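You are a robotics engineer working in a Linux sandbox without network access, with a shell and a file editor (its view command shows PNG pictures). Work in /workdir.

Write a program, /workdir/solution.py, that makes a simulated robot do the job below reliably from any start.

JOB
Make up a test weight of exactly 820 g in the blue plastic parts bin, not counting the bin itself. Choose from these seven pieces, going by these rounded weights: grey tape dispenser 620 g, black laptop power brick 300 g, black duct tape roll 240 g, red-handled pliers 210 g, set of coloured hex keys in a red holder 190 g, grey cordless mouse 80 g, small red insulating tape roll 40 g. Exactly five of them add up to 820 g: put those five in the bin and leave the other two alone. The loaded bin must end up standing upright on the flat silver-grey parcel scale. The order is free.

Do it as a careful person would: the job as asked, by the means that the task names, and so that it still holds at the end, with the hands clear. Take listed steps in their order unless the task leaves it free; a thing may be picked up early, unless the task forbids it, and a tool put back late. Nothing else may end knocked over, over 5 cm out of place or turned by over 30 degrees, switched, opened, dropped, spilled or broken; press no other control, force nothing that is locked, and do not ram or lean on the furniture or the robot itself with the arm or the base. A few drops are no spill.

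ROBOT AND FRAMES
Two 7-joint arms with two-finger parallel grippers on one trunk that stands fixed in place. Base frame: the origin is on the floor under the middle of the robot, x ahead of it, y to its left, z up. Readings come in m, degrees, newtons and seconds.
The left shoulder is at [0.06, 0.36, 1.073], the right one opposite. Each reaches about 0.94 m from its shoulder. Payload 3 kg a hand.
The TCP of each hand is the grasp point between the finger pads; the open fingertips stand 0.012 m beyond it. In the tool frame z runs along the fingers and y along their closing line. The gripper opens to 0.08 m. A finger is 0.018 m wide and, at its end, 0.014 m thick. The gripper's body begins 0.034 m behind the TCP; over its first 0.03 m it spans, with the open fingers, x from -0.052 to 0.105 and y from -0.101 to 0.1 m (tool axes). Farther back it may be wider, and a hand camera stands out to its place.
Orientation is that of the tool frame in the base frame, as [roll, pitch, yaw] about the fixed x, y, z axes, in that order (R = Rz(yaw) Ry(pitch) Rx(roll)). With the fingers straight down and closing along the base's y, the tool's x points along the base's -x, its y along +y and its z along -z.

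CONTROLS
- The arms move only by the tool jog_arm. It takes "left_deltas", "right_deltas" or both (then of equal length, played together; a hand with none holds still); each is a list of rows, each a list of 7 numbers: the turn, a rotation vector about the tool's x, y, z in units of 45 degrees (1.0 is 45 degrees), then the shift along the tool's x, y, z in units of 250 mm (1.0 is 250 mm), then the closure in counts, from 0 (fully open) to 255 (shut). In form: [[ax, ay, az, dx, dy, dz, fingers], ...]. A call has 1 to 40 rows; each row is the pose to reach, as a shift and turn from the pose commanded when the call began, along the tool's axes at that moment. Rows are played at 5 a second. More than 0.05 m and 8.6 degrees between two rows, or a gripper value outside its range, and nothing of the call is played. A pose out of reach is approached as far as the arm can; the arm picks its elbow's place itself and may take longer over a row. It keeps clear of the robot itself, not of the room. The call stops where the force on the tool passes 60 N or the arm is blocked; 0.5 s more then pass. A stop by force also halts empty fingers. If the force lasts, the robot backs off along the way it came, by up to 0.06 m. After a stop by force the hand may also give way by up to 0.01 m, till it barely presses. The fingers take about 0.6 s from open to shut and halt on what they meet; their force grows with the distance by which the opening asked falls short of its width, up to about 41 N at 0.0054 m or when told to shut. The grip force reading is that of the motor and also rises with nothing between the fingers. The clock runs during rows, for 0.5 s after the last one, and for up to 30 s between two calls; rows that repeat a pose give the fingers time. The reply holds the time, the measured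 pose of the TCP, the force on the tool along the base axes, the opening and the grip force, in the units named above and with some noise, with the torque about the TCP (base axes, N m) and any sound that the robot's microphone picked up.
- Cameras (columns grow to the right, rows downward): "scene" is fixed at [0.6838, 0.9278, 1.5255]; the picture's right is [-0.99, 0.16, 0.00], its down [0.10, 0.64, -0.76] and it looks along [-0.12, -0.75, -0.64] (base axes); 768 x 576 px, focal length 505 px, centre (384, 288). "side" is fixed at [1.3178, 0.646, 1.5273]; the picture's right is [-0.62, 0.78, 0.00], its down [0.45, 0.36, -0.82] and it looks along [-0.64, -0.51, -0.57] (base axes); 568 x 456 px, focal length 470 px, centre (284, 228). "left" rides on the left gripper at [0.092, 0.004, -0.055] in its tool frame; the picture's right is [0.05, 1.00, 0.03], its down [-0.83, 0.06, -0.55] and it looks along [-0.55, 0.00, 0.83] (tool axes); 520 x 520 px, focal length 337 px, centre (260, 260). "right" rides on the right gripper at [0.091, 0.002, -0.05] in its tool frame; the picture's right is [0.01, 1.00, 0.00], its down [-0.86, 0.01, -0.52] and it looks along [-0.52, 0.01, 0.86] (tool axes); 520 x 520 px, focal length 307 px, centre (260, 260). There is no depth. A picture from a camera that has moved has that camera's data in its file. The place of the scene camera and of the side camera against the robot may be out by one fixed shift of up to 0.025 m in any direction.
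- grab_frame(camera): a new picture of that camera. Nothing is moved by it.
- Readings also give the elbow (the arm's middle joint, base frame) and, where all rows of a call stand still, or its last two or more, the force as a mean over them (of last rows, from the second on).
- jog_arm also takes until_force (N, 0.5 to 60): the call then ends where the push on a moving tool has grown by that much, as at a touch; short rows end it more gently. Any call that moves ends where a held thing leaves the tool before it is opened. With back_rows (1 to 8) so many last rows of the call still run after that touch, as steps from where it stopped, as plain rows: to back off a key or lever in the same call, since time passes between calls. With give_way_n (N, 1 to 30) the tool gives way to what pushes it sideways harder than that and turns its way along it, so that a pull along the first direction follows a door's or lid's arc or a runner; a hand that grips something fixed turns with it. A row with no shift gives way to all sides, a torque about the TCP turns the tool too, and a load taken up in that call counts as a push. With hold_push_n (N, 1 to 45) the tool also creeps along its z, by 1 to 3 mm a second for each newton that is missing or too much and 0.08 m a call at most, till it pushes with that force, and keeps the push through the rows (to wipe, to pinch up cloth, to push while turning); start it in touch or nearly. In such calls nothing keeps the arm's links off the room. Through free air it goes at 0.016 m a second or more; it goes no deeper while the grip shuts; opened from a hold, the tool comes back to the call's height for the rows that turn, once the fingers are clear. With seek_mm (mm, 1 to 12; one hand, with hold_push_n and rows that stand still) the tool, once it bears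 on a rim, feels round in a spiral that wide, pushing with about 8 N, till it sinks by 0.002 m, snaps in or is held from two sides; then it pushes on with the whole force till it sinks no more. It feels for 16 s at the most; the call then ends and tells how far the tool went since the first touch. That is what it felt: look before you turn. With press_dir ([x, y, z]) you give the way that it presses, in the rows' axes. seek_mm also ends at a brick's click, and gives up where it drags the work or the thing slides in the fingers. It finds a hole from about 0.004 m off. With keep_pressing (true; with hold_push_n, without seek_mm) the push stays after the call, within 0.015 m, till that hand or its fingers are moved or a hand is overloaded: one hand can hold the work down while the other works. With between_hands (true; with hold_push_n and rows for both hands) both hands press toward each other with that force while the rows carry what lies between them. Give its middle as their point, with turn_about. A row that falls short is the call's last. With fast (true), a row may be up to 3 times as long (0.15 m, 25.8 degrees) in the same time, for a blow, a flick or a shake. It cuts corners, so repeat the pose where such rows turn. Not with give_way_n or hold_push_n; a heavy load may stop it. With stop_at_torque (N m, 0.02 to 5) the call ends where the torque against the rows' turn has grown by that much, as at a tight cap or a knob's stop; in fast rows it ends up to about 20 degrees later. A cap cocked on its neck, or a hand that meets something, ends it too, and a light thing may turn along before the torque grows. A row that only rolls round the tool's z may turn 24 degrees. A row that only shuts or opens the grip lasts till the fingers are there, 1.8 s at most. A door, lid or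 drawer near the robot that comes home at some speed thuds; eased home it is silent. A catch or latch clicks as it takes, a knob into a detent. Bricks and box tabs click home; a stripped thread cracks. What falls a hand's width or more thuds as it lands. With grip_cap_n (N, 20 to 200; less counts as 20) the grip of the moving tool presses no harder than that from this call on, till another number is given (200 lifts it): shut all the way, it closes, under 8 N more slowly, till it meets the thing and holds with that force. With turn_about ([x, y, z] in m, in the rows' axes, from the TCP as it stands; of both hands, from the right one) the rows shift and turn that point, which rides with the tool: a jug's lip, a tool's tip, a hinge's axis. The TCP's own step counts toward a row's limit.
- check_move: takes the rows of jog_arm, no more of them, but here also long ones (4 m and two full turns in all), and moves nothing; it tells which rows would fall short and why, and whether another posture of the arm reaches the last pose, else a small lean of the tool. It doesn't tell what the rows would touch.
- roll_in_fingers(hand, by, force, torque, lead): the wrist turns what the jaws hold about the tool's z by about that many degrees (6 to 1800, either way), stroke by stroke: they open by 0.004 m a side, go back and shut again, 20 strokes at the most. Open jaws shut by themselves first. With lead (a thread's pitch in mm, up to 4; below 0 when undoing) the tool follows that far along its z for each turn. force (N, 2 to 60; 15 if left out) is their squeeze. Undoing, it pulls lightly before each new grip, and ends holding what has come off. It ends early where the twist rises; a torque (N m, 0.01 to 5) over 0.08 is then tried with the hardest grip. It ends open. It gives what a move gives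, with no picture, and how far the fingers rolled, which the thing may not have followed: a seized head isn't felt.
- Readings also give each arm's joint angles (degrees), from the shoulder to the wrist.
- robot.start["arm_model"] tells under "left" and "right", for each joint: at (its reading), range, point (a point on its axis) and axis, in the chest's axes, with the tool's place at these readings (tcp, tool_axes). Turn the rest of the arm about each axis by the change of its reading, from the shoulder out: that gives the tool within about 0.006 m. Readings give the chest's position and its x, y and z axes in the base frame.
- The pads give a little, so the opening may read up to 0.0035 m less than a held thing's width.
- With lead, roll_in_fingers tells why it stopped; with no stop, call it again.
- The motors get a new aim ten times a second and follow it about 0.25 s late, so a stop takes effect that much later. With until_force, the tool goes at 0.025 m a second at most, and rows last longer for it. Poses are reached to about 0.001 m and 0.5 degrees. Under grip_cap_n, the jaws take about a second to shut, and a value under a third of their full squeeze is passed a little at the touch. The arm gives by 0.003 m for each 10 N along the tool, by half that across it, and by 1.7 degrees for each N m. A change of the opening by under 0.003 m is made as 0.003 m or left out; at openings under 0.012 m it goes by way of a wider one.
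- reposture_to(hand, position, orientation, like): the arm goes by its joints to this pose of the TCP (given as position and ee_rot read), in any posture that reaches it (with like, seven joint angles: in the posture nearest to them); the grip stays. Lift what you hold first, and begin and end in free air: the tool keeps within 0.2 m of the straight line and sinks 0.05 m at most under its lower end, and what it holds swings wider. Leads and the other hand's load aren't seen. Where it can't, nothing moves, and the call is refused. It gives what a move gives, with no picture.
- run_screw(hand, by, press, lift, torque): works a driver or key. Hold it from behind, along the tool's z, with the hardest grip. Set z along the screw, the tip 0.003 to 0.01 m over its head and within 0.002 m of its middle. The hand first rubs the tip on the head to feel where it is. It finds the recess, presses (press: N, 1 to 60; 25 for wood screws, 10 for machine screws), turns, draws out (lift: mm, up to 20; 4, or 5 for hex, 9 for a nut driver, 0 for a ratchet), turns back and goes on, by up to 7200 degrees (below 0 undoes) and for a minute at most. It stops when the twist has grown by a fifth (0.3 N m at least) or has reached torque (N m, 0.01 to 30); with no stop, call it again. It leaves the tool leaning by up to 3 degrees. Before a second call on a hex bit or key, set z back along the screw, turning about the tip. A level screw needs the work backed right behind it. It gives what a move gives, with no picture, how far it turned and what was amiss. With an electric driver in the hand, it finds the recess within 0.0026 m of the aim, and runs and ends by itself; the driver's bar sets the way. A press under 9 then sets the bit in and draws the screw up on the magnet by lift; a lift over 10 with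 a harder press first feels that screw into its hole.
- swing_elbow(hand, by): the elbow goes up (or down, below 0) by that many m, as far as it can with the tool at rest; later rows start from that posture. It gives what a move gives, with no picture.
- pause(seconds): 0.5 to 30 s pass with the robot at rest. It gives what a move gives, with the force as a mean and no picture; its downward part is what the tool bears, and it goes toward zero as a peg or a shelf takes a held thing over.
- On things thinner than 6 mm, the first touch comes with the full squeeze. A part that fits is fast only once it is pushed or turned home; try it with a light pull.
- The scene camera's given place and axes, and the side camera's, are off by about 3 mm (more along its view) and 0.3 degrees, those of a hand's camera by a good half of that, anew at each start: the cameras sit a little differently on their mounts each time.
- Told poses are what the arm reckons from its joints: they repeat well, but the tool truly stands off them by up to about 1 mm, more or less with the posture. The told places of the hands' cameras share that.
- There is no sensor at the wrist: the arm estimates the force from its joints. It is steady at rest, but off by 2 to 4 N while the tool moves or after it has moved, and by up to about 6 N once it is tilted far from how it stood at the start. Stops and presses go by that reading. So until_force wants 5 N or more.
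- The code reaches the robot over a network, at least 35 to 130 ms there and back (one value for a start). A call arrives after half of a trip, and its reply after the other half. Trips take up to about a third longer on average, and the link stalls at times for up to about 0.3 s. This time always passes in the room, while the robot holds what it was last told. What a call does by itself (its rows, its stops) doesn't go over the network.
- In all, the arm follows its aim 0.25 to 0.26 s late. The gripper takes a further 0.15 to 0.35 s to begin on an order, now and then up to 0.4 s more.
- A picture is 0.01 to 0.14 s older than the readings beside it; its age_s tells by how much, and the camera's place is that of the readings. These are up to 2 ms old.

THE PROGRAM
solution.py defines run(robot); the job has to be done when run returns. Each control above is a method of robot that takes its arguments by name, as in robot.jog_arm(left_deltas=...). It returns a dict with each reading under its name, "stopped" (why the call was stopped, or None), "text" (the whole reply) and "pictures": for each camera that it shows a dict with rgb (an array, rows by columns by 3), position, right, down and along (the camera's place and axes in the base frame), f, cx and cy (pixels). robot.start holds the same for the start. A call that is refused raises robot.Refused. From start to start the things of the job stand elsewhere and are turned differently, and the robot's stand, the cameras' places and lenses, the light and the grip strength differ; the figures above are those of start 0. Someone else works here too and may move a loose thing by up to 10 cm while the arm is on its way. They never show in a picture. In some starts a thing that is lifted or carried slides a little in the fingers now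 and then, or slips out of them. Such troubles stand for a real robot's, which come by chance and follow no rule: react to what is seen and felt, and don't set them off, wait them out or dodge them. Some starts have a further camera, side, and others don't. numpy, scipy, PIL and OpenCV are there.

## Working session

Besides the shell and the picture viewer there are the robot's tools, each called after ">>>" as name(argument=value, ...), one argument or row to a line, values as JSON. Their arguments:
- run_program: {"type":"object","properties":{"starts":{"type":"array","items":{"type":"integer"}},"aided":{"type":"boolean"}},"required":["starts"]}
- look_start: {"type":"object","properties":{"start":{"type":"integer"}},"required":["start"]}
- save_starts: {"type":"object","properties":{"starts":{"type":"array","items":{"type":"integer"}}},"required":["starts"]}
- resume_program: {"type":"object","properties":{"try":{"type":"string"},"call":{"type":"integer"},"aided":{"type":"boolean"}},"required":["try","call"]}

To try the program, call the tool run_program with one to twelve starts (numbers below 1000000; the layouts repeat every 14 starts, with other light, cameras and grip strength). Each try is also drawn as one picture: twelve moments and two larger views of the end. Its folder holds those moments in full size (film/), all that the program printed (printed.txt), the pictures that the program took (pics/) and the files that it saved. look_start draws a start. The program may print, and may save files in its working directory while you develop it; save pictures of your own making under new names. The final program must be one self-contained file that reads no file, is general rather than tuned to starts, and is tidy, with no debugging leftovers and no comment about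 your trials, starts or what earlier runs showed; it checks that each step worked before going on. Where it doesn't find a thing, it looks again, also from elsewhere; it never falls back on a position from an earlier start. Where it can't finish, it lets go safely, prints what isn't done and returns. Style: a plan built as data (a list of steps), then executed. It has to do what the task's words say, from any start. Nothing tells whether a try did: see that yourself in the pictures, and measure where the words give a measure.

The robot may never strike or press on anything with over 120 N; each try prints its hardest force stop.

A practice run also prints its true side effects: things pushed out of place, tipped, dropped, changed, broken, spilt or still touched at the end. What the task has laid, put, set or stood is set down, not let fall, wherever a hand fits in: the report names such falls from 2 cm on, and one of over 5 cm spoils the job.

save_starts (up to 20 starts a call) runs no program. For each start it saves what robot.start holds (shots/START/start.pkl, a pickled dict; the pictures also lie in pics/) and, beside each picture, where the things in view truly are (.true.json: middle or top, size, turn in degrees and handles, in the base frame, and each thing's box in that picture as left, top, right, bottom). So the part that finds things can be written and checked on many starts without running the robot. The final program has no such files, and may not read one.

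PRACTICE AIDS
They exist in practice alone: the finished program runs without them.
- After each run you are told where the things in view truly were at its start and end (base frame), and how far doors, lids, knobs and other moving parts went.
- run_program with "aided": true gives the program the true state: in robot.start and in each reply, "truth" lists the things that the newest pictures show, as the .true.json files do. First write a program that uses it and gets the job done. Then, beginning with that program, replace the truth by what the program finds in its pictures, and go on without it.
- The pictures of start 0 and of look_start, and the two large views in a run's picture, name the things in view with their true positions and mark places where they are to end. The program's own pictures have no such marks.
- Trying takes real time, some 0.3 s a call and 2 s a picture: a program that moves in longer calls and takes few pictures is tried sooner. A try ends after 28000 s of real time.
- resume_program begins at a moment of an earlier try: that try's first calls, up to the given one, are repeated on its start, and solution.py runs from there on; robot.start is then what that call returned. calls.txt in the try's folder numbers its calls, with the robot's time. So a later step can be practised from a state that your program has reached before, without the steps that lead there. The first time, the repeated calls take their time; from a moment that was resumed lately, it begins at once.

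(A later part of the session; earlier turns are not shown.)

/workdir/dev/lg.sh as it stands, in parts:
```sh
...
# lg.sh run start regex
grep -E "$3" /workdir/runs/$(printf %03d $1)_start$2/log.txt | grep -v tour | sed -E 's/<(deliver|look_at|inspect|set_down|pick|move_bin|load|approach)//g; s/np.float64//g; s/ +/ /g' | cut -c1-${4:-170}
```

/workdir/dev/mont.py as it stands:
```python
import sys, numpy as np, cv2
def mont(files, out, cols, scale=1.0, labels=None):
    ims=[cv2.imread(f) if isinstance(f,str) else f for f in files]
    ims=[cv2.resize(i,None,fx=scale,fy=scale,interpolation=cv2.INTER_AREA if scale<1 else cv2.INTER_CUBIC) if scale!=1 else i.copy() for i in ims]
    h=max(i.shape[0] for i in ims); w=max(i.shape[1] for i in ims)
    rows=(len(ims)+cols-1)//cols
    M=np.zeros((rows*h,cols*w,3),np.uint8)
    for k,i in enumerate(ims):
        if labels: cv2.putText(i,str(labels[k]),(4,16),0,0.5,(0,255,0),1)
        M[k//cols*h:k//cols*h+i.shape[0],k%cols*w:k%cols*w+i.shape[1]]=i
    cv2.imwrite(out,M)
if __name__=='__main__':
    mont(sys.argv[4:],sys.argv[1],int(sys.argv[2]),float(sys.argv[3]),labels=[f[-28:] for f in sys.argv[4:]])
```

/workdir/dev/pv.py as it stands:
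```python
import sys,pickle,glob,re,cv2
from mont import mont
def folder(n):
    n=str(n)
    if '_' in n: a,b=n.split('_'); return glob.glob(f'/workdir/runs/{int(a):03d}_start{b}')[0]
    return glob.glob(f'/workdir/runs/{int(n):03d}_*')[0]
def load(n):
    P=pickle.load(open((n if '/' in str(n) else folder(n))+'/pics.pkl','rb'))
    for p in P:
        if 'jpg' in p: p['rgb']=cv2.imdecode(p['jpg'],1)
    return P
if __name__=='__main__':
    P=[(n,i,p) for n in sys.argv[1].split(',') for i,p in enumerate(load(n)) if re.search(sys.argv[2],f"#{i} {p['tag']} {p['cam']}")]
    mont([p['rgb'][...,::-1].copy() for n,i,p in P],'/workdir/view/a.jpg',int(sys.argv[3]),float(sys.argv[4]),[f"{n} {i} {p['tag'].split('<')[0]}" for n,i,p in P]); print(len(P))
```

```bash
cd /workdir/dev; sed -n 1,360p main.py
```

```text
"""Makes up an 820 g test weight in the blue parts bin and leaves the bin on the parcel scale.

The empty bin is stood on the scale first.  Each piece is then brought within reach of the
arm beside the scale, which lowers it into a place of its own in the bin.  Things are found
by fitting their shapes to the colours in the pictures of the hand cameras.
"""
import copy
import itertools
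from collections import namedtuple

import cv2
import numpy as np
from scipy import ndimage
from scipy.spatial.transform import Rotation

inv, norm = np.linalg.inv, np.linalg.norm


class Trouble(Exception):
    """Something did not go as planned."""


class Slip(Trouble):
    """What was held has left the fingers."""


# ---------------------------------------------------------------- geometry

def pose(x=0.0, y=0.0, z=0.0, yaw=0.0, roll=0.0, pitch=0.0):
    """A 4 x 4 frame from a position (m) and turns about z, then x, then y (degrees)."""
    frame = np.eye(4)
    frame[:3, 3] = x, y, z
    for angle, axis in ((yaw, 2), (roll, 0), (pitch, 1)):
        if angle:
            frame[:3, :3] = frame[:3, :3] @ cv2.Rodrigues(np.radians(angle) * np.eye(3)[axis])[0]
    return frame


DOWN = np.diag([-1.0, 1.0, -1.0, 1.0])  # the tool with its fingers down and its camera towards -x


def up(frame, height):
    return pose(z=height) @ frame


def apply(frame, points):
    return points @ frame[:3, :3].T + frame[:3, 3]


def wrap(angle):
    return (angle + 180) % 360 - 180


def heading(frame):
    return np.degrees(np.arctan2(frame[1, 0] - frame[0, 1], frame[0, 0] + frame[1, 1]))


def apart(a, b):
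    """How far two frames differ, counting a turn by what it does 5 cm from the middle."""
    return norm((a - b)[:3, 3]) + .05 * norm((a - b)[:3, 0])


def ramp(value, zero, one):
    return np.clip((value - zero) / (one - zero), 0, 1)


def box(xs, ys, zs):
    return np.array(list(itertools.product(xs, ys, zs)), float)


def rounded(half_x, half_y, radius, zs):
    """The corners of an upright prism over a rectangle with round corners."""
    angle = np.radians(np.arange(7.5, 360, 15))
    way = np.c_[np.cos(angle), np.sin(angle)]
    outline = radius * way + np.sign(way) * [half_x - radius, half_y - radius]
    return np.array([[x, y, z] for x, y in outline for z in zs])


def both_sides(points):
    return [points, points * [1, -1, 1]]


def fill(image, outline, value):
    """Paints the convex hull of points given in pixels."""
    cv2.fillConvexPoly(image, cv2.convexHull(np.int32(16 * outline)), value, shift=4)


def climb(score, steps, rounds):
    """Pattern search, starting from zero, for the values with the highest score."""
    values = np.zeros(len(steps))
    best = score(values)
    moves = [move for move in np.diag(steps) if move.any()]
    for size in .5 ** np.arange(rounds):
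        for _ in range(8):
            before = best
            for move in moves:
                for trial in (values + size * move, values - size * move):
                    result = score(trial)
                    if result > best:
                        best, values = result, trial
                        break
            if best == before:
                break
    return values


# ------------------------------------------------------------------ things
# A thing's frame lies in the middle of its underside.  The pieces are longest along x, the
# pliers' jaws point to +x, the bin's low front to +y and the scale's display to -y.

def pliers_parts(spread):
    hinge = pose(.045) @ pose(yaw=-spread / 2) @ pose(-.045)
    rings = [apply(hinge, np.vstack([box([x], (y - r, y + r), (.005, .011)), box([x], (y - r / 2, y + r / 2), (.002, .014))]))
             for x, y, r in ((-.087, .0205, .006), (-.05, .0208, .0065), (-.02, .0185, .0072),
                             (.007, .015, .0085), (.017, .0125, .0065))]
    jaws = np.vstack([box([x], (-y, y), (.004, .012)) for x, y in ((.033, .011), (.07, .0125), (.088, .006))])
    return [("grey", jaws)] + [("red", part) for pair in zip(rings, rings[1:]) for part in both_sides(np.vstack(pair))]


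def keys_parts():
    cheek = np.vstack([box((-.0525, .0525), (.013, .018), (.004, .024)), box((-.049, .049), (.013, .018), (0, .028))])
    keys = [(None, box((-.046, .046), (-.0125, .0125), [.022])), ("motley", box((-.016, .016), (-.012, .012), [.024]))]
    return [("red", part) for part in both_sides(cheek)] + keys


# What the cameras see of each thing: convex parts with their colours, painted in this order.
SHAPES = {
    "bin": [("blue", rounded(.075, .1175, .006, (0, .066))),
            ("blue", box((-.072, .072), (-.1175, -.107), (0, .125))),
            ("blue", box((-.075, -.072), (-.115, .1175), (0, .125))),
            ("blue", box((.072, .075), (-.115, .1175), (0, .125)))],
    "scale": [("silver", rounded(.085, .11, .015, (.015, .018)))],
    "brick": [("black", rounded(.066, .025, .005, (.023, .027)))],
    "tape": [("red", rounded(.031, .031, .031, (0, .019))), (None, rounded(.019, .019, .019, [.019]))],
    "pliers": pliers_parts(0),
    "keys": keys_parts(),
    "mouse": [("slate", np.vstack([rounded(.055, .012, .012, (.006, .013)), rounded(.05, .028, .028, (.006, .013)),
                                   rounded(.042, .022, .022, [.024]), rounded(.022, .01, .01, [.034])]))],
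    "brick on edge": [("black", rounded(.067, .0135, .005, (.017, .051)))],
    "keys on edge": [("red", rounded(.0525, .014, .004, (.031, .036)))],
    "tape on edge": [("red", apply(pose(z=.031, pitch=angle), box((-.007, .007), (-.0095, .0095), (.02, .0305))))
                     for angle in range(-120, 121, 24)],
    "pliers ajar": pliers_parts(11),
    "pliers open": pliers_parts(22),
}
TITLES = {"bin": "parts bin", "scale": "parcel scale", "brick": "power brick", "tape": "insulating tape",
          "pliers": "pliers", "keys": "hex keys", "mouse": "mouse"}
# How well a shape must stand out in a close view to be believed.
CONVINCING = {"bin": .35, "scale": .35, "brick": .45, "tape": .45, "pliers": .45, "keys": .3, "mouse": .47,
              "brick on edge": .5, "keys on edge": .5, "tape on edge": .5, "pliers ajar": .48, "pliers open": .48}
PLATE = .018                          # height of the scale
BUTTON = np.array([.0544, -.086, 0])  # its tare button, which has to stay untouched
JAW_TIP = pose(.0875)                 # the pliers are tilted about this point


def tilted(angle):
    return JAW_TIP @ pose(pitch=angle) @ inv(JAW_TIP)


# patch: its main colour, and how many square cm of it show from above; turns: the yaws at which it looks
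# the same; pinches: (x, yaw, width) of the ways to pick it up; holds, width: the grips with which the hand fits
# into the bin; slot: where the piece is let go there; tilts: how far it is tilted up there, and on the way.
# The mouse goes on the brick and the tape on the keys.  The pliers, too long to go in flat, lean on the mouse.
Piece = namedtuple("Piece", "patch turns pinches holds width slot tilts", defaults=[(0, 0)])
PIECES = {
    "brick": Piece(("black", 58), (0, 180), [(x, 0, .052) for x in (0, -.018, .018, -.035, .035)],
                   [pose(-.033, 0, .024, pitch=25)], .052, pose(0, -.006, .008)),
    "keys": Piece(("red", 11), (0, 180), [(x, 0, .036) for x in (0, -.015, .015, -.03, .03)],
                  [pose(-.027, 0, .024, pitch=25)], .036, pose(-.005, .062, .012, roll=11)),
    "mouse": Piece(("grey", 44), (0, 180), [(0, 0, .057)],
                   [pose(-.008, 0, .0175, pitch=22)], .057, pose(-.005, -.008, .036)),
    "tape": Piece(("red", 18), range(0, 360, 20), [(0, 0, .062)],
                  [pose(0, 0, .0175, pitch=pitch) for pitch in (16, 0)], .062, pose(-.032, .061, .043)),
    "pliers": Piece(("red", 30), (0,), [(-.005, 0, .046), (-.025, 0, .051), (.045, 0, .023)],
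                    [pose(-.066, 0, .016, pitch=-20), pose(-.066, 0, .016, 180, pitch=30)], .054,
                    pose(0, -.0145, .004, -90), (35, 55)),
}
LOADING_ORDER = list(PIECES)
PIECES["brick on edge"] = PIECES["brick"]._replace(
    patch=("black", 34), pinches=[(0, 0, .028)], holds=[pose(-.025, 0, .04, pitch=15)], width=.028)
PIECES["keys on edge"] = PIECES["keys"]._replace(
    pinches=[(x, 0, .028) for x in (0, -.025, .025)], holds=[pose(-.027, 0, .028, pitch=22)], width=.028)
PIECES["tape on edge"] = PIECES["tape"]._replace(
    patch=("red", 10), turns=(0, 180), pinches=[(0, 0, .019), (0, 90, .062)],
    holds=[pose(0, 0, .048, pitch=10)], width=.019, slot=pose(-.032, .061, .034))
PIECES["pliers ajar"] = PIECES["pliers"]._replace(pinches=[(-.005, 0, .056)], width=.075)
PIECES["pliers open"] = PIECES["pliers"]._replace(pinches=[(.002, 0, .063)], width=.097)


def kind(name):
    """The thing that a name stands for, whichever face it lies on."""
    return name.split()[0]


def title(name):
    return TITLES[kind(name)]


def corners(name):
    return np.vstack([points for _, points in SHAPES[name]])


def envelope(name):
    """Points whose hull holds all of a thing, with a little to spare."""
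    points = corners(name) + .002 * np.sign(corners(name))
    return np.vstack([points, points * [1, 1, 0]])


def underside(name):
    """Points spread over the footprint of a thing."""
    x, y, _ = abs(corners(name)).max(0)
    return box(np.linspace(-x, x, 9), np.linspace(-y, y, 9), [0])


def finger_parts(gap):
    """What the fingers hide from the hand's camera, as convex parts in the tool frame."""
    inner = gap / 2
    tip = box((-.011, .011), (inner - .001, inner + .016), (-.012, .013))
    link = np.vstack([box((-.012, .012), (inner, inner + .017), [-.004]),
                      box((-.012, .012), (inner + .008, inner + .03), (-.02, -.04))])
    return both_sides(tip) + both_sides(link) + [box((-.02, .021), (-.1, .1), (-.033, -.05))]


FINGER = np.vstack([box((-.009, 0, .009), (0, .007, .014), (.012, -.004)), box((-.01, 0, .01), [.026], [-.017])])
HAND = np.vstack([box((-.02, 0, .02), np.linspace(-.101, .101, 21), (-.034, -.07, -.105)),
                  box((-.052, -.035), (-.017, 0, .017), (-.04, -.078)),
                  rounded(.05, .05, .05, (-.11, -.16, -.21))[::2]]
                 + [box([x], (-.015, 0, .015), [z]) for x, z in ((.05, -.078), (.076, -.06), (.1, -.044), (.113, -.065))])


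def finger_points(gap):
    return np.vstack(both_sides(FINGER + [0, gap / 2, 0]))


# ------------------------------------------------------------------ seeing

CELL = .004
ZONE = np.dstack(np.mgrid[.36:1.08:CELL, -.8:.88:CELL])  # the part of the room that is mapped
LIKELY_HEIGHT = .78                                      # middle of the range in which a bench top is sought
TALLEST = .22                                            # height allowed for tall things, whose top may be clear


def level(height):
    return np.dstack([ZONE, np.full(ZONE.shape[:2], height)])


class View:
    """A picture of a hand camera, with a map of where it shows each colour."""

    def __init__(self, picture, tool, gap):
        self.eye = np.array(picture["position"], float)
        self.axes = np.array([picture[axis] for axis in ("right", "down", "along")])
        self.focal = picture["f"]
        self.centre = np.array([picture["cx"], picture["cy"]]) - .5
        self.tool, self.gap = tool, gap
        log = np.log(cv2.GaussianBlur(np.float32(picture["rgb"]), (0, 0), .8) + 2)
        self.chroma = log[..., [0, 2]] - log[..., [1]]
        self.light = log[..., 1].copy()
        self.open = np.ones_like(self.light)
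        for part in finger_parts(gap):
            fill(self.open, self.project(apply(tool, part)), 0)
        self.maps, self.contrasts = {}, {}

    def project(self, points):
        ray = (points - self.eye) @ self.axes.T
        return self.centre + self.focal * ray[..., :2] / np.maximum(ray[..., 2:], .005)

    def sample(self, image, points):
        pixels = np.float32(self.project(points))
        return cv2.remap(image, pixels[..., 0], pixels[..., 1], cv2.INTER_LINEAR)

    def hiding(self, name, frame):
        """The same view without the part that a thing covers."""
        view = copy.copy(self)
        view.open, view.contrasts = self.open.copy(), {}
        fill(view.open, self.project(apply(frame, envelope(name))), 0)
        return view

    def classify(self, neutral, wood):
        """Fills in the colour maps, given how this camera renders grey and the table's wood."""
        u, v = np.moveaxis(self.chroma - np.float32(neutral), -1, 0)
        wood_u, wood_v = map(float, wood - neutral)
        size = (wood_u ** 2 + wood_v ** 2) ** .5
        along, across = (u * wood_u + v * wood_v) / size ** 2, abs(u * wood_v - v * wood_u) / size
        light = self.light - float(np.percentile(self.light[self.open > 0], 70))
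        dark, bright = ramp(light, -.7, -1.3), ramp(light, .05, .3)
        red = ramp(u + .35 * v - max(wood_u + .35 * wood_v, .1), .15, .45) * ramp(self.light + u, 2.6, 3.1)
        blue = ramp(v - u, .1, .4)
        woody = ramp(along, .3, .7) * ramp(across - .12 * along, .25, .1) * (1 - red)
        plain = ramp(along, .75, .3) * ramp(across, .35, .2) * ramp(v - u, .5, .25) * (1 - red)
        maps = {
            "wood": woody,
            "warmth": ramp(along - across / size, 0, 1),
            "red": red,
            "yellow": ramp(wood_v - v, .25, .5) * ramp(u, .7, .5),
            "blue": np.maximum(blue, .4 * (1 - woody)),
            "black": np.maximum(plain * ramp(light, -.1, -.6), dark * ramp(along, 1.1, .7) * (1 - red) * (1 - blue)),
            "grey": plain * (1 - .4 * dark),
            "slate": plain * (1 - .4 * dark - .45 * bright),
            "silver": plain * (1 - .6 * dark - .3 * bright),
            "motley": 1 - .7 * np.maximum(woody, red),
        }
        self.chroma, self.maps = None, {colour: np.uint8(255 * found + .5) for colour, found in maps.items()}

    def shows(self, colour, window=np.s_[:]):
        """Where the picture shows a colour, from 0 to 1."""
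        return self.maps[colour][window] / np.float32(255)

    def contrast(self, colour):
        """Evidence for a colour, stressed near the edges of its patches."""
        if colour not in self.contrasts:
            evidence = (2 * self.shows(colour) - 1) * self.open
            around = cv2.GaussianBlur(evidence, (0, 0), 7) / (cv2.GaussianBlur(self.open, (0, 0), 7) + 1e-3)
            self.contrasts[colour] = evidence - .7 * around * self.open
        return self.contrasts[colour]

    def grain(self):
        """The fine pattern of the bare table."""
        bare = cv2.erode(np.float32(self.shows("wood") * self.open > .5), np.ones((9, 9)))
        detail = cv2.GaussianBlur(self.light, (0, 0), 1.2) - cv2.GaussianBlur(self.light, (0, 0), 3)
        return np.clip(detail, -.02, .02) * bare

    def paint(self, shape, frame, border=1):
        """The window of the picture in which a shape would show, and a mask there for each colour."""
        outlines = [self.project(apply(frame, points)) for _, points in shape]
        size = self.open.shape[::-1]
        low = np.clip(np.vstack(outlines).min(0) - border, 0, size).astype(int)
        high = np.clip(np.vstack(outlines).max(0) + border + 1, 0, size).astype(int)
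        labels = np.zeros((high - low)[::-1], np.uint8)
        colours = [None] + sorted({colour for colour, _ in shape if colour})
        if labels.size:
            for (colour, _), outline in zip(shape, outlines):
                fill(labels, outline - low, colours.index(colour))
        return np.s_[low[1]:high[1], low[0]:high[0]], {colour: labels == k for k, colour in enumerate(colours) if k}

    def score(self, shape, frame):
        window, masks = self.paint(shape, frame)
        return sum(self.contrast(colour)[window][mask].sum() for colour, mask in masks.items())

    def agreement(self, shape, frame):
        """How well a shape stands out at a pose (1 at best), and on how many pixels that rests."""
        window, masks = self.paint(shape, frame, border=24)
        seen = self.open[window] > 0
        if not seen.any():
            return 0.0, 0
        rim = int(np.clip(.008 * self.focal / norm(frame[:3, 3] - self.eye), 2, 22))
        brush = np.ones((2 * rim + 1, 2 * rim + 1))
        marks, pixels = [], 0
        for colour, mask in masks.items():
            inside = mask & seen
            edge = (cv2.erode(np.uint8(mask), brush) < mask) & seen
            around = (cv2.dilate(np.uint8(mask), brush) > mask) & seen
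            if min(edge.sum(), around.sum()) >= 20:
                found = self.shows(colour, window)
                marks.append(min(found[inside].mean(), found[edge].mean()) - found[around].mean())
                pixels += inside.sum()
        return (np.mean(marks), pixels) if marks else (0.0, 0)


def palette(views):
```

```bash
cd /workdir/dev; sed -n 360,706p main.py
```

```text
def palette(views):
    """How a camera renders grey (its own fingers) and the wood of the table."""
    links = []
    for view in views:
        patch = box([.008], view.gap / 2 + np.array([.006, .016]), (-.01, -.018))
        window, masks = view.paint([("grey", part) for part in both_sides(patch)], view.tool)
        links.append(np.dstack([view.chroma, view.light])[window][masks["grey"]])
    links = np.vstack(links)
    neutral = np.median(links[links[:, 2] >= np.median(links[:, 2]), :2], axis=0)
    top = level(LIKELY_HEIGHT)[ZONE[:, 0, 0] > .58]
    seen = np.vstack([view.sample(view.chroma, top)[view.sample(view.open, top) == 1] for view in views]) - neutral
    warm = seen[seen[:, 0] - seen[:, 1] > .16]
    count, us, vs = np.histogram2d(*warm.T, [np.arange(-.3, .8, .01), np.arange(-2, .3, .01)])
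    i, j = np.unravel_index(ndimage.gaussian_filter(count, 4).argmax(), count.shape)
    return neutral, neutral + [us[i], vs[j]]


def grain_match(views):
    """A function that tells how well the views' grain coincides, by table height and camera offset."""
    grains = [view.grain() for view in views]

    def match(height, offset=np.zeros(3)):
        layers = np.array([view.sample(grain, level(height) - view.tool[:3, :3] @ offset)
                           for view, grain in zip(views, grains)])
        return (layers.sum(0) ** 2).sum() / ((layers ** 2).sum() + 1e-9)
    return match


def table_height(views):
    match = grain_match(views)
    rough = max(LIKELY_HEIGHT + np.arange(-.07, .071, .005), key=match)
    return rough + climb(lambda change: match(rough + change[0]), [.002], 3)[0]


def camera_offset(views, ground):
    """How far a hand's camera sits from its told place, in the tool frame."""
    match = grain_match(views)
    return climb(lambda offset: match(ground, offset) - 1300 * offset @ offset, [.0015] * 3, 3)


def from_above(views, colour, height):
    """The views' mean evidence for a colour on a level plane."""
    points = level(height)
    total, weights = 0, 1e-3
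    for view in views:
        ray = view.eye - points
        weight = ray[..., 2] ** 2 / (ray ** 2).sum(-1) ** 2
        total = total + weight * view.sample(view.shows(colour) * view.open, points)
        weights = weights + weight * view.sample(view.open, points)
    return np.float32(total / weights)


def behind_edge(views, ground):
    """The cells behind the table's front edge, which is sharp from above even where the floor is of wood too."""
    step = np.gradient(from_above(views, "warmth", ground), axis=0)
    x, y = np.moveaxis(ZONE, -1, 0)
    along = np.arange(-.48, .72, CELL)

    def sharpness(line):
        cells = (np.c_[np.polyval(line, along), along] - ZONE[0, 0]) / CELL
        return np.median(ndimage.map_coordinates(step, cells.T, order=1))
    return x > np.polyval(max(itertools.product(np.arange(-.25, .25, .005), np.arange(.38, .7, .002)), key=sharpness), y)


def table_top(views, ground):
    """The cells of the zone that belong to the table: the hull of its larger bare patches."""
    bare = from_above(views, "wood", ground) > .2 + 6 * from_above(views, "grey", ground)
    patches, _ = ndimage.label(ndimage.binary_opening(bare & behind_edge(views, ground), iterations=2))
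    large = (patches > 0) & (np.bincount(patches.ravel())[patches] > 200)
    if not large.any():
        raise Trouble("the table is not to be seen")
    top = np.zeros(patches.shape, np.uint8)
    fill(top, np.argwhere(large)[:, ::-1], 1)
    return top > 0


def stencil(shape, colour, yaw):
    """A filter that answers to the parts of one colour as they look from above."""
    half = int(max(norm(points[:, :2], axis=1).max() for _, points in shape) / CELL) + 5
    mask = np.zeros((2 * half + 1, 2 * half + 1), np.uint8)
    for own, points in shape:
        fill(mask, apply(pose(yaw=yaw), points)[:, 1::-1] / CELL + half, int(own == colour))
    around = cv2.dilate(mask, np.ones((5, 5))) - mask
    return np.float32(mask / mask.sum() - around / around.sum())


def quality(name, frame, views):
    """How well the views bear out a thing's pose: 1 or more is convincing."""
    marks, pixels = np.array([view.agreement(SHAPES[name], frame) for view in views]).T
    return marks @ pixels / (pixels.sum() + 50) / CONVINCING[name]


def refine(name, frame, views, rounds=5, propped=False):
    """Slides and turns a thing to where it fits the views best.  If it may be propped up, it also rises and tips."""
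    base = pose(*frame[:3, 3], heading(frame))

    def moved(x, y, yaw, z, roll, pitch):
        return base @ pose(x, y, z, yaw, roll, pitch) @ inv(base) @ frame

    def score(change):
        size = 1 + np.clip(change[6], -.05, .05)
        return sum(view.score(SHAPES[name], moved(*change[:6]) * [size, size, 1, 1]) for view in views)

    turn = 0 if name == "tape" else .25 / abs(corners(name)[:, :2]).max()
    steps = (.004, .003, turn, .008 * propped, 6 * propped, 6 * propped, .03)
    start = max((y * np.eye(7)[1] for y in (0, -.004, .004, -.008, .008)), key=score)
    return moved(*(start + climb(lambda change: score(start + change), steps, rounds))[:6])


def search(name, views, ground, allowed):
    """Rough poses of a thing at the likeliest few places among the allowed cells."""
    shape = SHAPES[name]
    height = ground + .8 * shape[0][1][:, 2].max()
    maps = {colour: from_above(views, colour, height) for colour in {colour for colour, _ in shape if colour}}
    yaws = np.arange(0, 360, 10)
    scores = np.array([sum(cv2.filter2D(found, -1, stencil(shape, colour, yaw)) for colour, found in maps.items())
                       for yaw in yaws])
    scores[:, ~allowed] = -9
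    fits = []
    for _ in range(4 if len(views) > 1 else 2):
        k, i, j = np.unravel_index(scores.argmax(), scores.shape)
        scores[:, norm(ZONE - ZONE[i, j], axis=-1) < .05] = -9
        ways = [refine(name, pose(*ZONE[i, j], ground, yaws[k] + turn), views, 3) for turn in (0, 180)]
        fits.append(max(ways, key=lambda frame: sum(view.score(shape, frame) for view in views)))
    return fits


def facing(scale, views):
    """The scale's frame, turned so that the end with the display and the button is at -y."""
    strip = box(np.arange(-.07, .07, .002), np.linspace(-.103, -.069, 18), [PLATE]).reshape(-1, 18, 3)
    off = strip - BUTTON
    spots = [norm(off[..., :2], axis=-1) < .009, (abs(strip[..., 0]) < .027) & (abs(off[..., 1]) < .012)]

    def marked(frame):
        marks = [0.0]
        for view in views:
            points = apply(frame, strip)
            if view.sample(view.open * (view.shows("blue") < .9), points).mean() > .97:
                light = view.sample(view.light, points)
                odd = abs(light - np.linspace(light[:, 0], light[:, -1], 18, axis=1))
                marks.append(min(odd[spot].mean() for spot in spots))
        return np.median(marks)
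    return max((scale, scale @ pose(yaw=180)), key=marked)


def bottles(views, ground):
    """The cells under clear bottles, which give themselves away by a bright cap high over the table."""
    votes = [(2 * view.shows("yellow") - 1) * view.open for view in views]
    caps = np.max([cv2.blur(sum(view.sample(vote, level(ground + height)) for view, vote in zip(views, votes)), (5, 5))
                   for height in np.arange(.15, .27, .01)], axis=0)
    return cv2.dilate(caps, cv2.getStructuringElement(cv2.MORPH_ELLIPSE, (13, 13))) > 2


def clutter_map(views, ground, table, known):
    """Heights of whatever else stands on the table: the space through which the views see no bare wood."""
    layers = []
    for view in views:
        free, counts = view.shows("wood"), np.zeros_like(view.open)
        ahead = table & ((level(ground) - view.eye) @ view.axes[2] > .1)
        fill(counts, view.project(level(ground)[ahead]), 1)
        free = cv2.erode(free, np.ones((3, 3)))
        for name, frame in known.items():
            fill(counts if name == "bin" else free, view.project(apply(frame, envelope(name))), int(name != "bin"))
        layers.append(np.dstack([free * view.open, (1 - free) * counts * view.open]))
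    heights = np.zeros(table.shape, np.float32)
    footing = np.zeros(table.shape, bool)
    for height in np.arange(.005, .15, .005):
        free, taken = np.moveaxis(sum(view.sample(layer, level(ground + height))
                                      for view, layer in zip(views, layers)), -1, 0)
        solid = table & (taken > 1.9) & (taken > 3.5 * free)
        if height < .1:
            footing |= solid
        heights[solid & footing] = height
    tall = ndimage.binary_opening(heights > .125)
    heights[ndimage.binary_dilation(tall, iterations=2) | bottles(views, ground)] = TALLEST
    return heights


class Space:
    """Tells how far points are from everything that stands on the table."""
    FINE, RISE, LAYERS = CELL / 2, .005, 56

    def __init__(self, ground, clutter, known):
        self.origin = np.array([*(ZONE[0, 0] - self.FINE / 2), ground])
        heights = np.kron(clutter, np.ones((2, 2), np.float32))
        for name, frame in known.items():
            for _, part in SHAPES[name]:
                points = apply(frame, part) - self.origin
                patch = np.zeros_like(heights)
                fill(patch, points[:, 1::-1] / self.FINE, points[:, 2].max())
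                heights = np.maximum(heights, patch)
        self.millimetres = np.empty((self.LAYERS, *heights.shape), np.int8)
        room = 1.0
        for layer in range(self.LAYERS):
            solid = np.uint8(heights > layer * self.RISE)
            outside, inside = (cv2.distanceTransform(mask, cv2.DIST_L2, 3) for mask in (1 - solid, solid))
            sideways = self.FINE * (outside - inside)
            room = np.minimum(sideways, np.maximum(room, -self.RISE / 2) + self.RISE)
            self.millimetres[layer] = np.rint(1000 * np.clip(room, -.12, .12))

    def clearance(self, points):
        cells = np.rint((points - self.origin) / [self.FINE, self.FINE, self.RISE])[:, [2, 0, 1]]
        cells = np.clip(cells, 0, np.array(self.millimetres.shape) - 1).astype(int)
        return float(self.millimetres[tuple(cells.T)].min()) / 1000

    def risk(self, points, margin):
        """0 where the points keep the margin, 1 where they touch something, more where they run into it."""
        return max(0.0, 1 - self.clearance(points) / margin) ** 2


# ------------------------------------------------------------------ moving

class Arm:
    """One arm, with its gripper and its camera."""
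    REACH = .703    # from the shoulder to the end of the forearm
    TWIST = 148     # degrees that the hand may turn either way
    CROSSING = .16  # how far the hand may go over to the other arm's side
    OPEN = .08
    TOUCH = 9       # newtons that count as a touch

    def __init__(self, robot, side):
        self.robot, self.side = robot, side
        self.sign = 1 if side == "left" else -1
        self.shoulder = np.array([.06, .36 * self.sign, 1.073])
        self.rest = pose(.43, .43 * self.sign, 1.15) @ DOWN
        self.read(robot.start)
        self.opening = self.gap
        self.palette, self.offset = None, np.zeros(3)

    def read(self, reply):
        self.at = pose(*reply[self.side + "_position"])
        self.at[:3, :3] = Rotation.from_euler("xyz", reply[self.side + "_ee_rot"], degrees=True).as_matrix()
        self.gap = reply[self.side + "_finger_gap"]
        self.joints = reply[self.side + "_joint angles"]

    def wrist(self, tool):
        """Where the forearm ends."""
        axis = tool[:3, 2]
        joint = tool[:3, 3] - .207 * axis
        out = joint - self.shoulder
        out -= (out @ axis) * axis
        return joint - .088 * out / norm(out)

    def stretch(self, tool):
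        return norm(self.wrist(tool) - self.shoulder)

    def easy_heading(self, tool):
        """The heading of the hand at which its last joint is in the middle of its range."""
        x, y, _ = tool[:3, 3] - self.shoulder
        return np.degrees(np.arctan2(y, x)) - 45 * self.sign

    def twist(self, tool):
        return wrap(heading(tool @ DOWN) - self.easy_heading(tool))

    def strain(self, tool):
        """Near 0 for a comfortable pose, 10 or more for one out of reach."""
        stretch, twist = self.stretch(tool), abs(self.twist(tool))
        beyond = max(stretch - self.REACH, (twist - self.TWIST) / 300, -self.sign * tool[1, 3] - self.CROSSING)
        return (.1 * ramp(stretch, self.REACH - .03, self.REACH) + .1 * (twist / self.TWIST) ** 4
                + (10 + 100 * beyond if beyond > 0 else 0))

    def bulk(self, tool):
        """Points on the hand and under the forearm."""
        forearm = np.linspace(self.wrist(tool), self.shoulder + [0, 0, .15], 30)[:12] - [0, 0, .06]
        return np.vstack([apply(tool, HAND), forearm, forearm + [0, .04, .02], forearm + [0, -.04, .02]])

    def drawn_in(self, tool):
        """The pose, moved towards the shoulder as far as it takes to be in reach."""
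        way = (self.shoulder - tool[:3, 3]) * [1, 1, 0]
        for _ in range(40):
            if self.stretch(tool) <= self.REACH:
                break
            tool = pose(*.003 * way / norm(way)) @ tool
        return tool

    def route(self, start, end, step):
        """Poses along a straight line, turning the way that the last joint allows."""
        yaws = [self.easy_heading(tool) + self.twist(tool) for tool in (start, end)]
        leans = [Rotation.from_matrix((tool @ DOWN @ pose(yaw=-yaw))[:3, :3]).as_rotvec()
                 for tool, yaw in zip((start, end), yaws)]
        turn = np.hypot(yaws[1] - yaws[0], np.degrees(norm(leans[1] - leans[0])))
        count = int(max(norm((end - start)[:3, 3]) / step, turn / 6.5)) + 1
        poses = []
        for row in np.linspace([*start[:3, 3], yaws[0], *leans[0]], [*end[:3, 3], yaws[1], *leans[1]], count + 1)[1:]:
            tool = pose(*row[:4]) @ DOWN
            tool[:3, :3] = cv2.Rodrigues(row[4:])[0] @ tool[:3, :3]
            poses.append(tool)
        return poses

    def path(self, goals, step):
        return [tool for pair in zip((self.at, *goals), goals) for tool in self.route(*pair, step)]

    def play(self, poses, **options):
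        """Sends poses to the arm, and tells why it stopped if it did."""
        closure = int(np.clip(round(255 * (1 - self.opening / self.OPEN)), 0, 255))
        for first in range(0, len(poses), 39):
            rows = [[*(Rotation.from_matrix(delta[:3, :3]).as_rotvec(degrees=True) / 45).tolist(),
                     *(delta[:3, 3] / .25).tolist(), closure] for delta in inv(self.at) @ poses[first:first + 39]]
            reply = self.robot.jog_arm(**{self.side + "_deltas": rows + rows[-1:]}, **options)
            self.read(reply)
            if "left the tool" in (reply["stopped"] or ""):
                raise Slip("it slipped out of the fingers")
            if reply["stopped"]:
                return reply["stopped"]
        return None

    def move(self, *goals, step=.035):
        """Goes through poses in free air."""
        stopped = self.play(self.path(goals, step))
        if not stopped and apart(self.at, goals[-1]) > .002:
            stopped = self.play([self.at] * 2) or self.play(self.path(goals[-1:], .005))
        if stopped or apart(self.at, goals[-1]) > .009:
            raise Trouble(f"the {self.side} arm stopped short ({stopped or 'out of reach'})")

    def feel(self, *goals):
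        """Goes slowly through poses till it is held up twice in one place, and tells how far above the last it ended."""
        poses, touch = self.path(goals, .005), pose()
        while self.play(poses, until_force=self.TOUCH) and apart(self.at, touch) > .003:
            touch = self.at
            ahead = poses[np.argmin([apart(tool, touch) for tool in poses]):]
            poses = self.path(ahead, .005)
        return self.at[2, 3] - goals[-1][2, 3]

    def wipe(self, goal):
        """Goes to a pose while pressing down lightly."""
        self.play(self.path([goal], .006), hold_push_n=8, press_dir=(-self.at[2, :3]).tolist())

    def tuck_elbow(self):
        """Swings the elbow back up if it has wandered sideways, where there may be a wall."""
        if abs(self.joints[2]) > 20:
            self.read(self.robot.swing_elbow(hand=self.side, by=.3))

    def rise(self, height):
        self.move(self.drawn_in(up(self.at, height)), step=.012)

    def set_opening(self, opening):
        self.opening = min(opening, self.OPEN)
        self.play([self.at])

    def look(self):
        view = View(self.robot.grab_frame(camera=self.side)["pictures"][self.side], self.at, self.gap)
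        view.eye += self.at[:3, :3] @ self.offset
        if self.palette:
            view.classify(*self.palette)
        return view
```

```bash
cd /workdir/dev; grep -n -E "^(33[4-9]|34[0-9]|35[0-6]) |## (grasp|hover|inspect) pliers" ../runs/027_start135/log.txt | sed -E 's/np.float64//g; s/ +/ /g' | cut -c1-230; cat ../runs/027_start135/printed.txt
```

```text
410:334 t751 r deliver<put_in<load tape [674.3, -393.8, 851.1] F [0.3, -0.3, -0.7] gap 0.0592 60.7 E356 J [3, 36, -6, 98, 0, 62, -14] 
412:335 t753 r let_go<put_in<load tape [674.4, -393.8, 851.1] F [0.5, -0.3, -0.3] gap 0.065 0.1 E356 J [3, 36, -6, 98, 0, 62, -14] 
413:336 t754 r let_go<put_in<load tape [674.1, -393.4, 896.2] F [1.1, -1.4, -0.8] gap 0.065 0.1 E357 J [3, 32, -6, 97, -1, 67, -14] 
414:337 t758 r travel<look_at<inspect bin [736.8, -443.2, 1065.7] F [0.1, -0.5, 0.3] gap 0.065 0.0 E375 J [-1, 37, -7, 64, -1, 94, -19] 
415:338 t759 r look_at<inspect<check_bin bin [736.6, -443.1, 1065.7] F [0.2, -0.5, 0.9] gap 0.08 0.1 E375 J [-1, 36, -7, 65, -1, 93, -18] 
416:339 pic#107 r look_at<inspect<check_bin bin true in tool [37.2, 1.5, -211.2] yaw -0 tilt 0 at [0.719, -0.447, 0.852] -169.0
419:340 t764 r travel<travel<look_at pliers [430.3, -430.1, 1150.2] F [1.9, -0.3, 0.0] gap 0.08 0.3 E366 J [-2, -33, -7, 139, -4, 74, -7] 
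420:341 t771 l travel<look_at<inspect pliers [744.2, 301.0, 928.1] F [0.7, -0.4, 0.9] gap 0.08 0.1 E369 J [-9, 29, 18, 106, -52, 39, -92] 
421:342 pic#108 l look_at<inspect<approach pliers true in tool [26.4, -7.5, -154.8] yaw 24 tilt 1 at [0.775, 0.34, 0.779] -113.0
422: ## inspect pliers at [0.783 0.336 0.772] -113 err [ 1. -0.9 0.8] 0 1.634
423: ## grasp pliers 1.215 left [-0.005 0. 0.018] [-24. 0. 38.] 0.074 (array([0.68 , 0.032]), -60)
424:343 t774 l travel<approach<load pliers [785.5, 340.1, 849.9] F [-0.1, 0.1, 1.1] gap 0.0739 0.1 E363 J [-3, 41, 8, 97, -71, 33, -76] 
425:344 pic#109 l approach<load pliers true in tool [49.9, -7.0, -50.9] yaw 24 tilt 1 at [0.775, 0.34, 0.779] -113.0
426: ## hover pliers at [0.783 0.334 0.772] -113 err [ 0.3 -2.6 0.8] 0 0.002 1.333 1.356
427:345 t778 l pick<load pliers [785.2, 340.6, 789.9] F [-0.8, 0.9, 0.7] gap 0.0739 0.1 E364 J [-3, 49, 7, 93, -76, 32, -70] 
428:346 t780 l pick<load pliers [785.4, 339.0, 792.9] F [-1.3, -1.8, 6.7] gap 0.047 60.1 E363 J [-3, 48, 7, 93, -76, 32, -70] 
429:347 pic#110 l pick<load pliers true in tool [4.4, -8.2, -12.9] yaw 2 tilt 4 at [0.783, 0.348, 0.78] -135.0
430:348 t782 l lift<load pliers [785.0, 341.1, 819.7] F [-0.4, 0.6, -1.8] gap 0.047 60.2 E365 J [-4, 45, 8, 96, -74, 32, -73] 
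431:349 t783 l lift<load pliers [785.1, 341.0, 820.1] F [-0.5, 0.7, -1.7] gap 0.047 60.0 E365 J [-4, 45, 8, 96, -74, 32, -73] 
432:350 t784 l lift<load pliers [785.8, 338.1, 822.5] F [0.2, 0.1, -1.7] gap 0.047 59.7 E364 J [-3, 45, 8, 95, -74, 33, -73] 
433:351 pic#111 l lift<load pliers true in tool [3.9, -7.7, -12.8] yaw 2 tilt 4 at [0.784, 0.347, 0.81] -135.0
434:352 t788 l travel<deliver<set_down pliers [677.8, 36.4, 922.6] F [-0.4, -0.2, -0.2] gap 0.047 60.2 E196 J [28, 57, 15, 54, -38, 99, -41] 
435:353 t792 l travel<deliver<set_down pliers [677.0, 37.0, 828.0] F [0.7, 1.2, -1.0] gap 0.047 59.6 E190 J [29, 65, 13, 54, -38, 93, -38] 
436:354 pic#112 l deliver<set_down<load pliers true in tool [3.6, -7.5, -12.4] yaw 2 tilt 3 at [0.669, 0.041, 0.816] -82.0
437:355 t795 l deliver<set_down<load pliers [678.0, 36.4, 794.4] F [-0.2, -0.3, -0.8] gap 0.047 60.3 E188 J [29, 68, 13, 52, -39, 90, -37] 
438:356 t796 l set_down<load pliers [678.1, 36.5, 792.8] F [0.3, 0.3, 1.1] gap 0.047 59.3 E188 J [29, 68, 13, 52, -39, 90, -37] STOP stopped in row 4 (left hand): the force 
447: ## inspect pliers at [0.678 0.041 0.772] -82 err [ 0.4 -0.7 0.8] -0 1.79
450: ## inspect pliers at [0.679 0.041 0.772] -82 err [ 0.6 -0.6 0.8] -0 1.775
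453: ## inspect pliers at [0.679 0.041 0.772] -82 err [ 0.7 -1.1 0.8] -0 1.781
454: ## grasp pliers 0.32 right [-0.005 0. 0.015] [180. 0. 0.] 0.062 (array([ 0.68 , -0.128]), -90)
457: ## hover pliers at [0.679 0.04 0.772] -82 err [ 0.6 -2.1 0.8] -0 0.001 1.547 1.506
474: ## inspect pliers at [ 0.681 -0.129 0.772] -90 err [-0.1 -0.5 0.8] -0 1.753
475: ## grasp pliers 0.0 right [-0.066 0. 0.016] [180. 0. 30.] 0.07 None
478: ## hover pliers at [ 0.681 -0.129 0.772] -90 err [-0.1 -1.2 0.8] -0 0.001 1.741 1.725
Trying to put the power brick in the bin: the power brick did not go down into the bin.
Trying to put the mouse in the bin: it slipped out of the fingers.
The bin stands on the scale with the five pieces in it.
```

```bash
cd /workdir/dev; python3 pv.py 27_135 '#(108|109|110|111) ' 2 1.3; python3 mv.py 27_135 | grep -v "screw terminal" | cut -c1-220; cat mv.py
```

```text
4
27_135 pic 110 call 347 pick<load pliers sixteen amp breaker lever [0.9, 0.402, 0.856] [1.018, 0.403, 0.856]
27_135 pic 110 call 347 pick<load pliers sixteen amp breaker [0.91, 0.404, 0.818] [1.027, 0.4, 0.818]
27_135 pic 110 call 347 pick<load pliers breaker rail board [0.92, 0.345, 0.78] [1.008, 0.343, 0.78]
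27_135 pic 110 call 347 pick<load pliers marker pen [1.033, 0.308, 0.781] [1.136, 0.263, 0.78]
import pickle,sys
from pv import folder
P=pickle.load(open(folder(sys.argv[1])+'/pics.pkl','rb')); last={}
for i,p in enumerate(P):
    for n,t in p['truth'].items():
        if n in ('parts bin','laptop power brick','hex key set','pliers','cordless mouse','insulating tape'): continue
        k=t['centre']
        if n in last and max(abs(a-b) for a,b in zip(k,last[n]))>.0025: print(sys.argv[1],'pic',i,'call',p['call'],p['tag'],n,last[n],k); last[n]=k
        last.setdefault(n,k)
```

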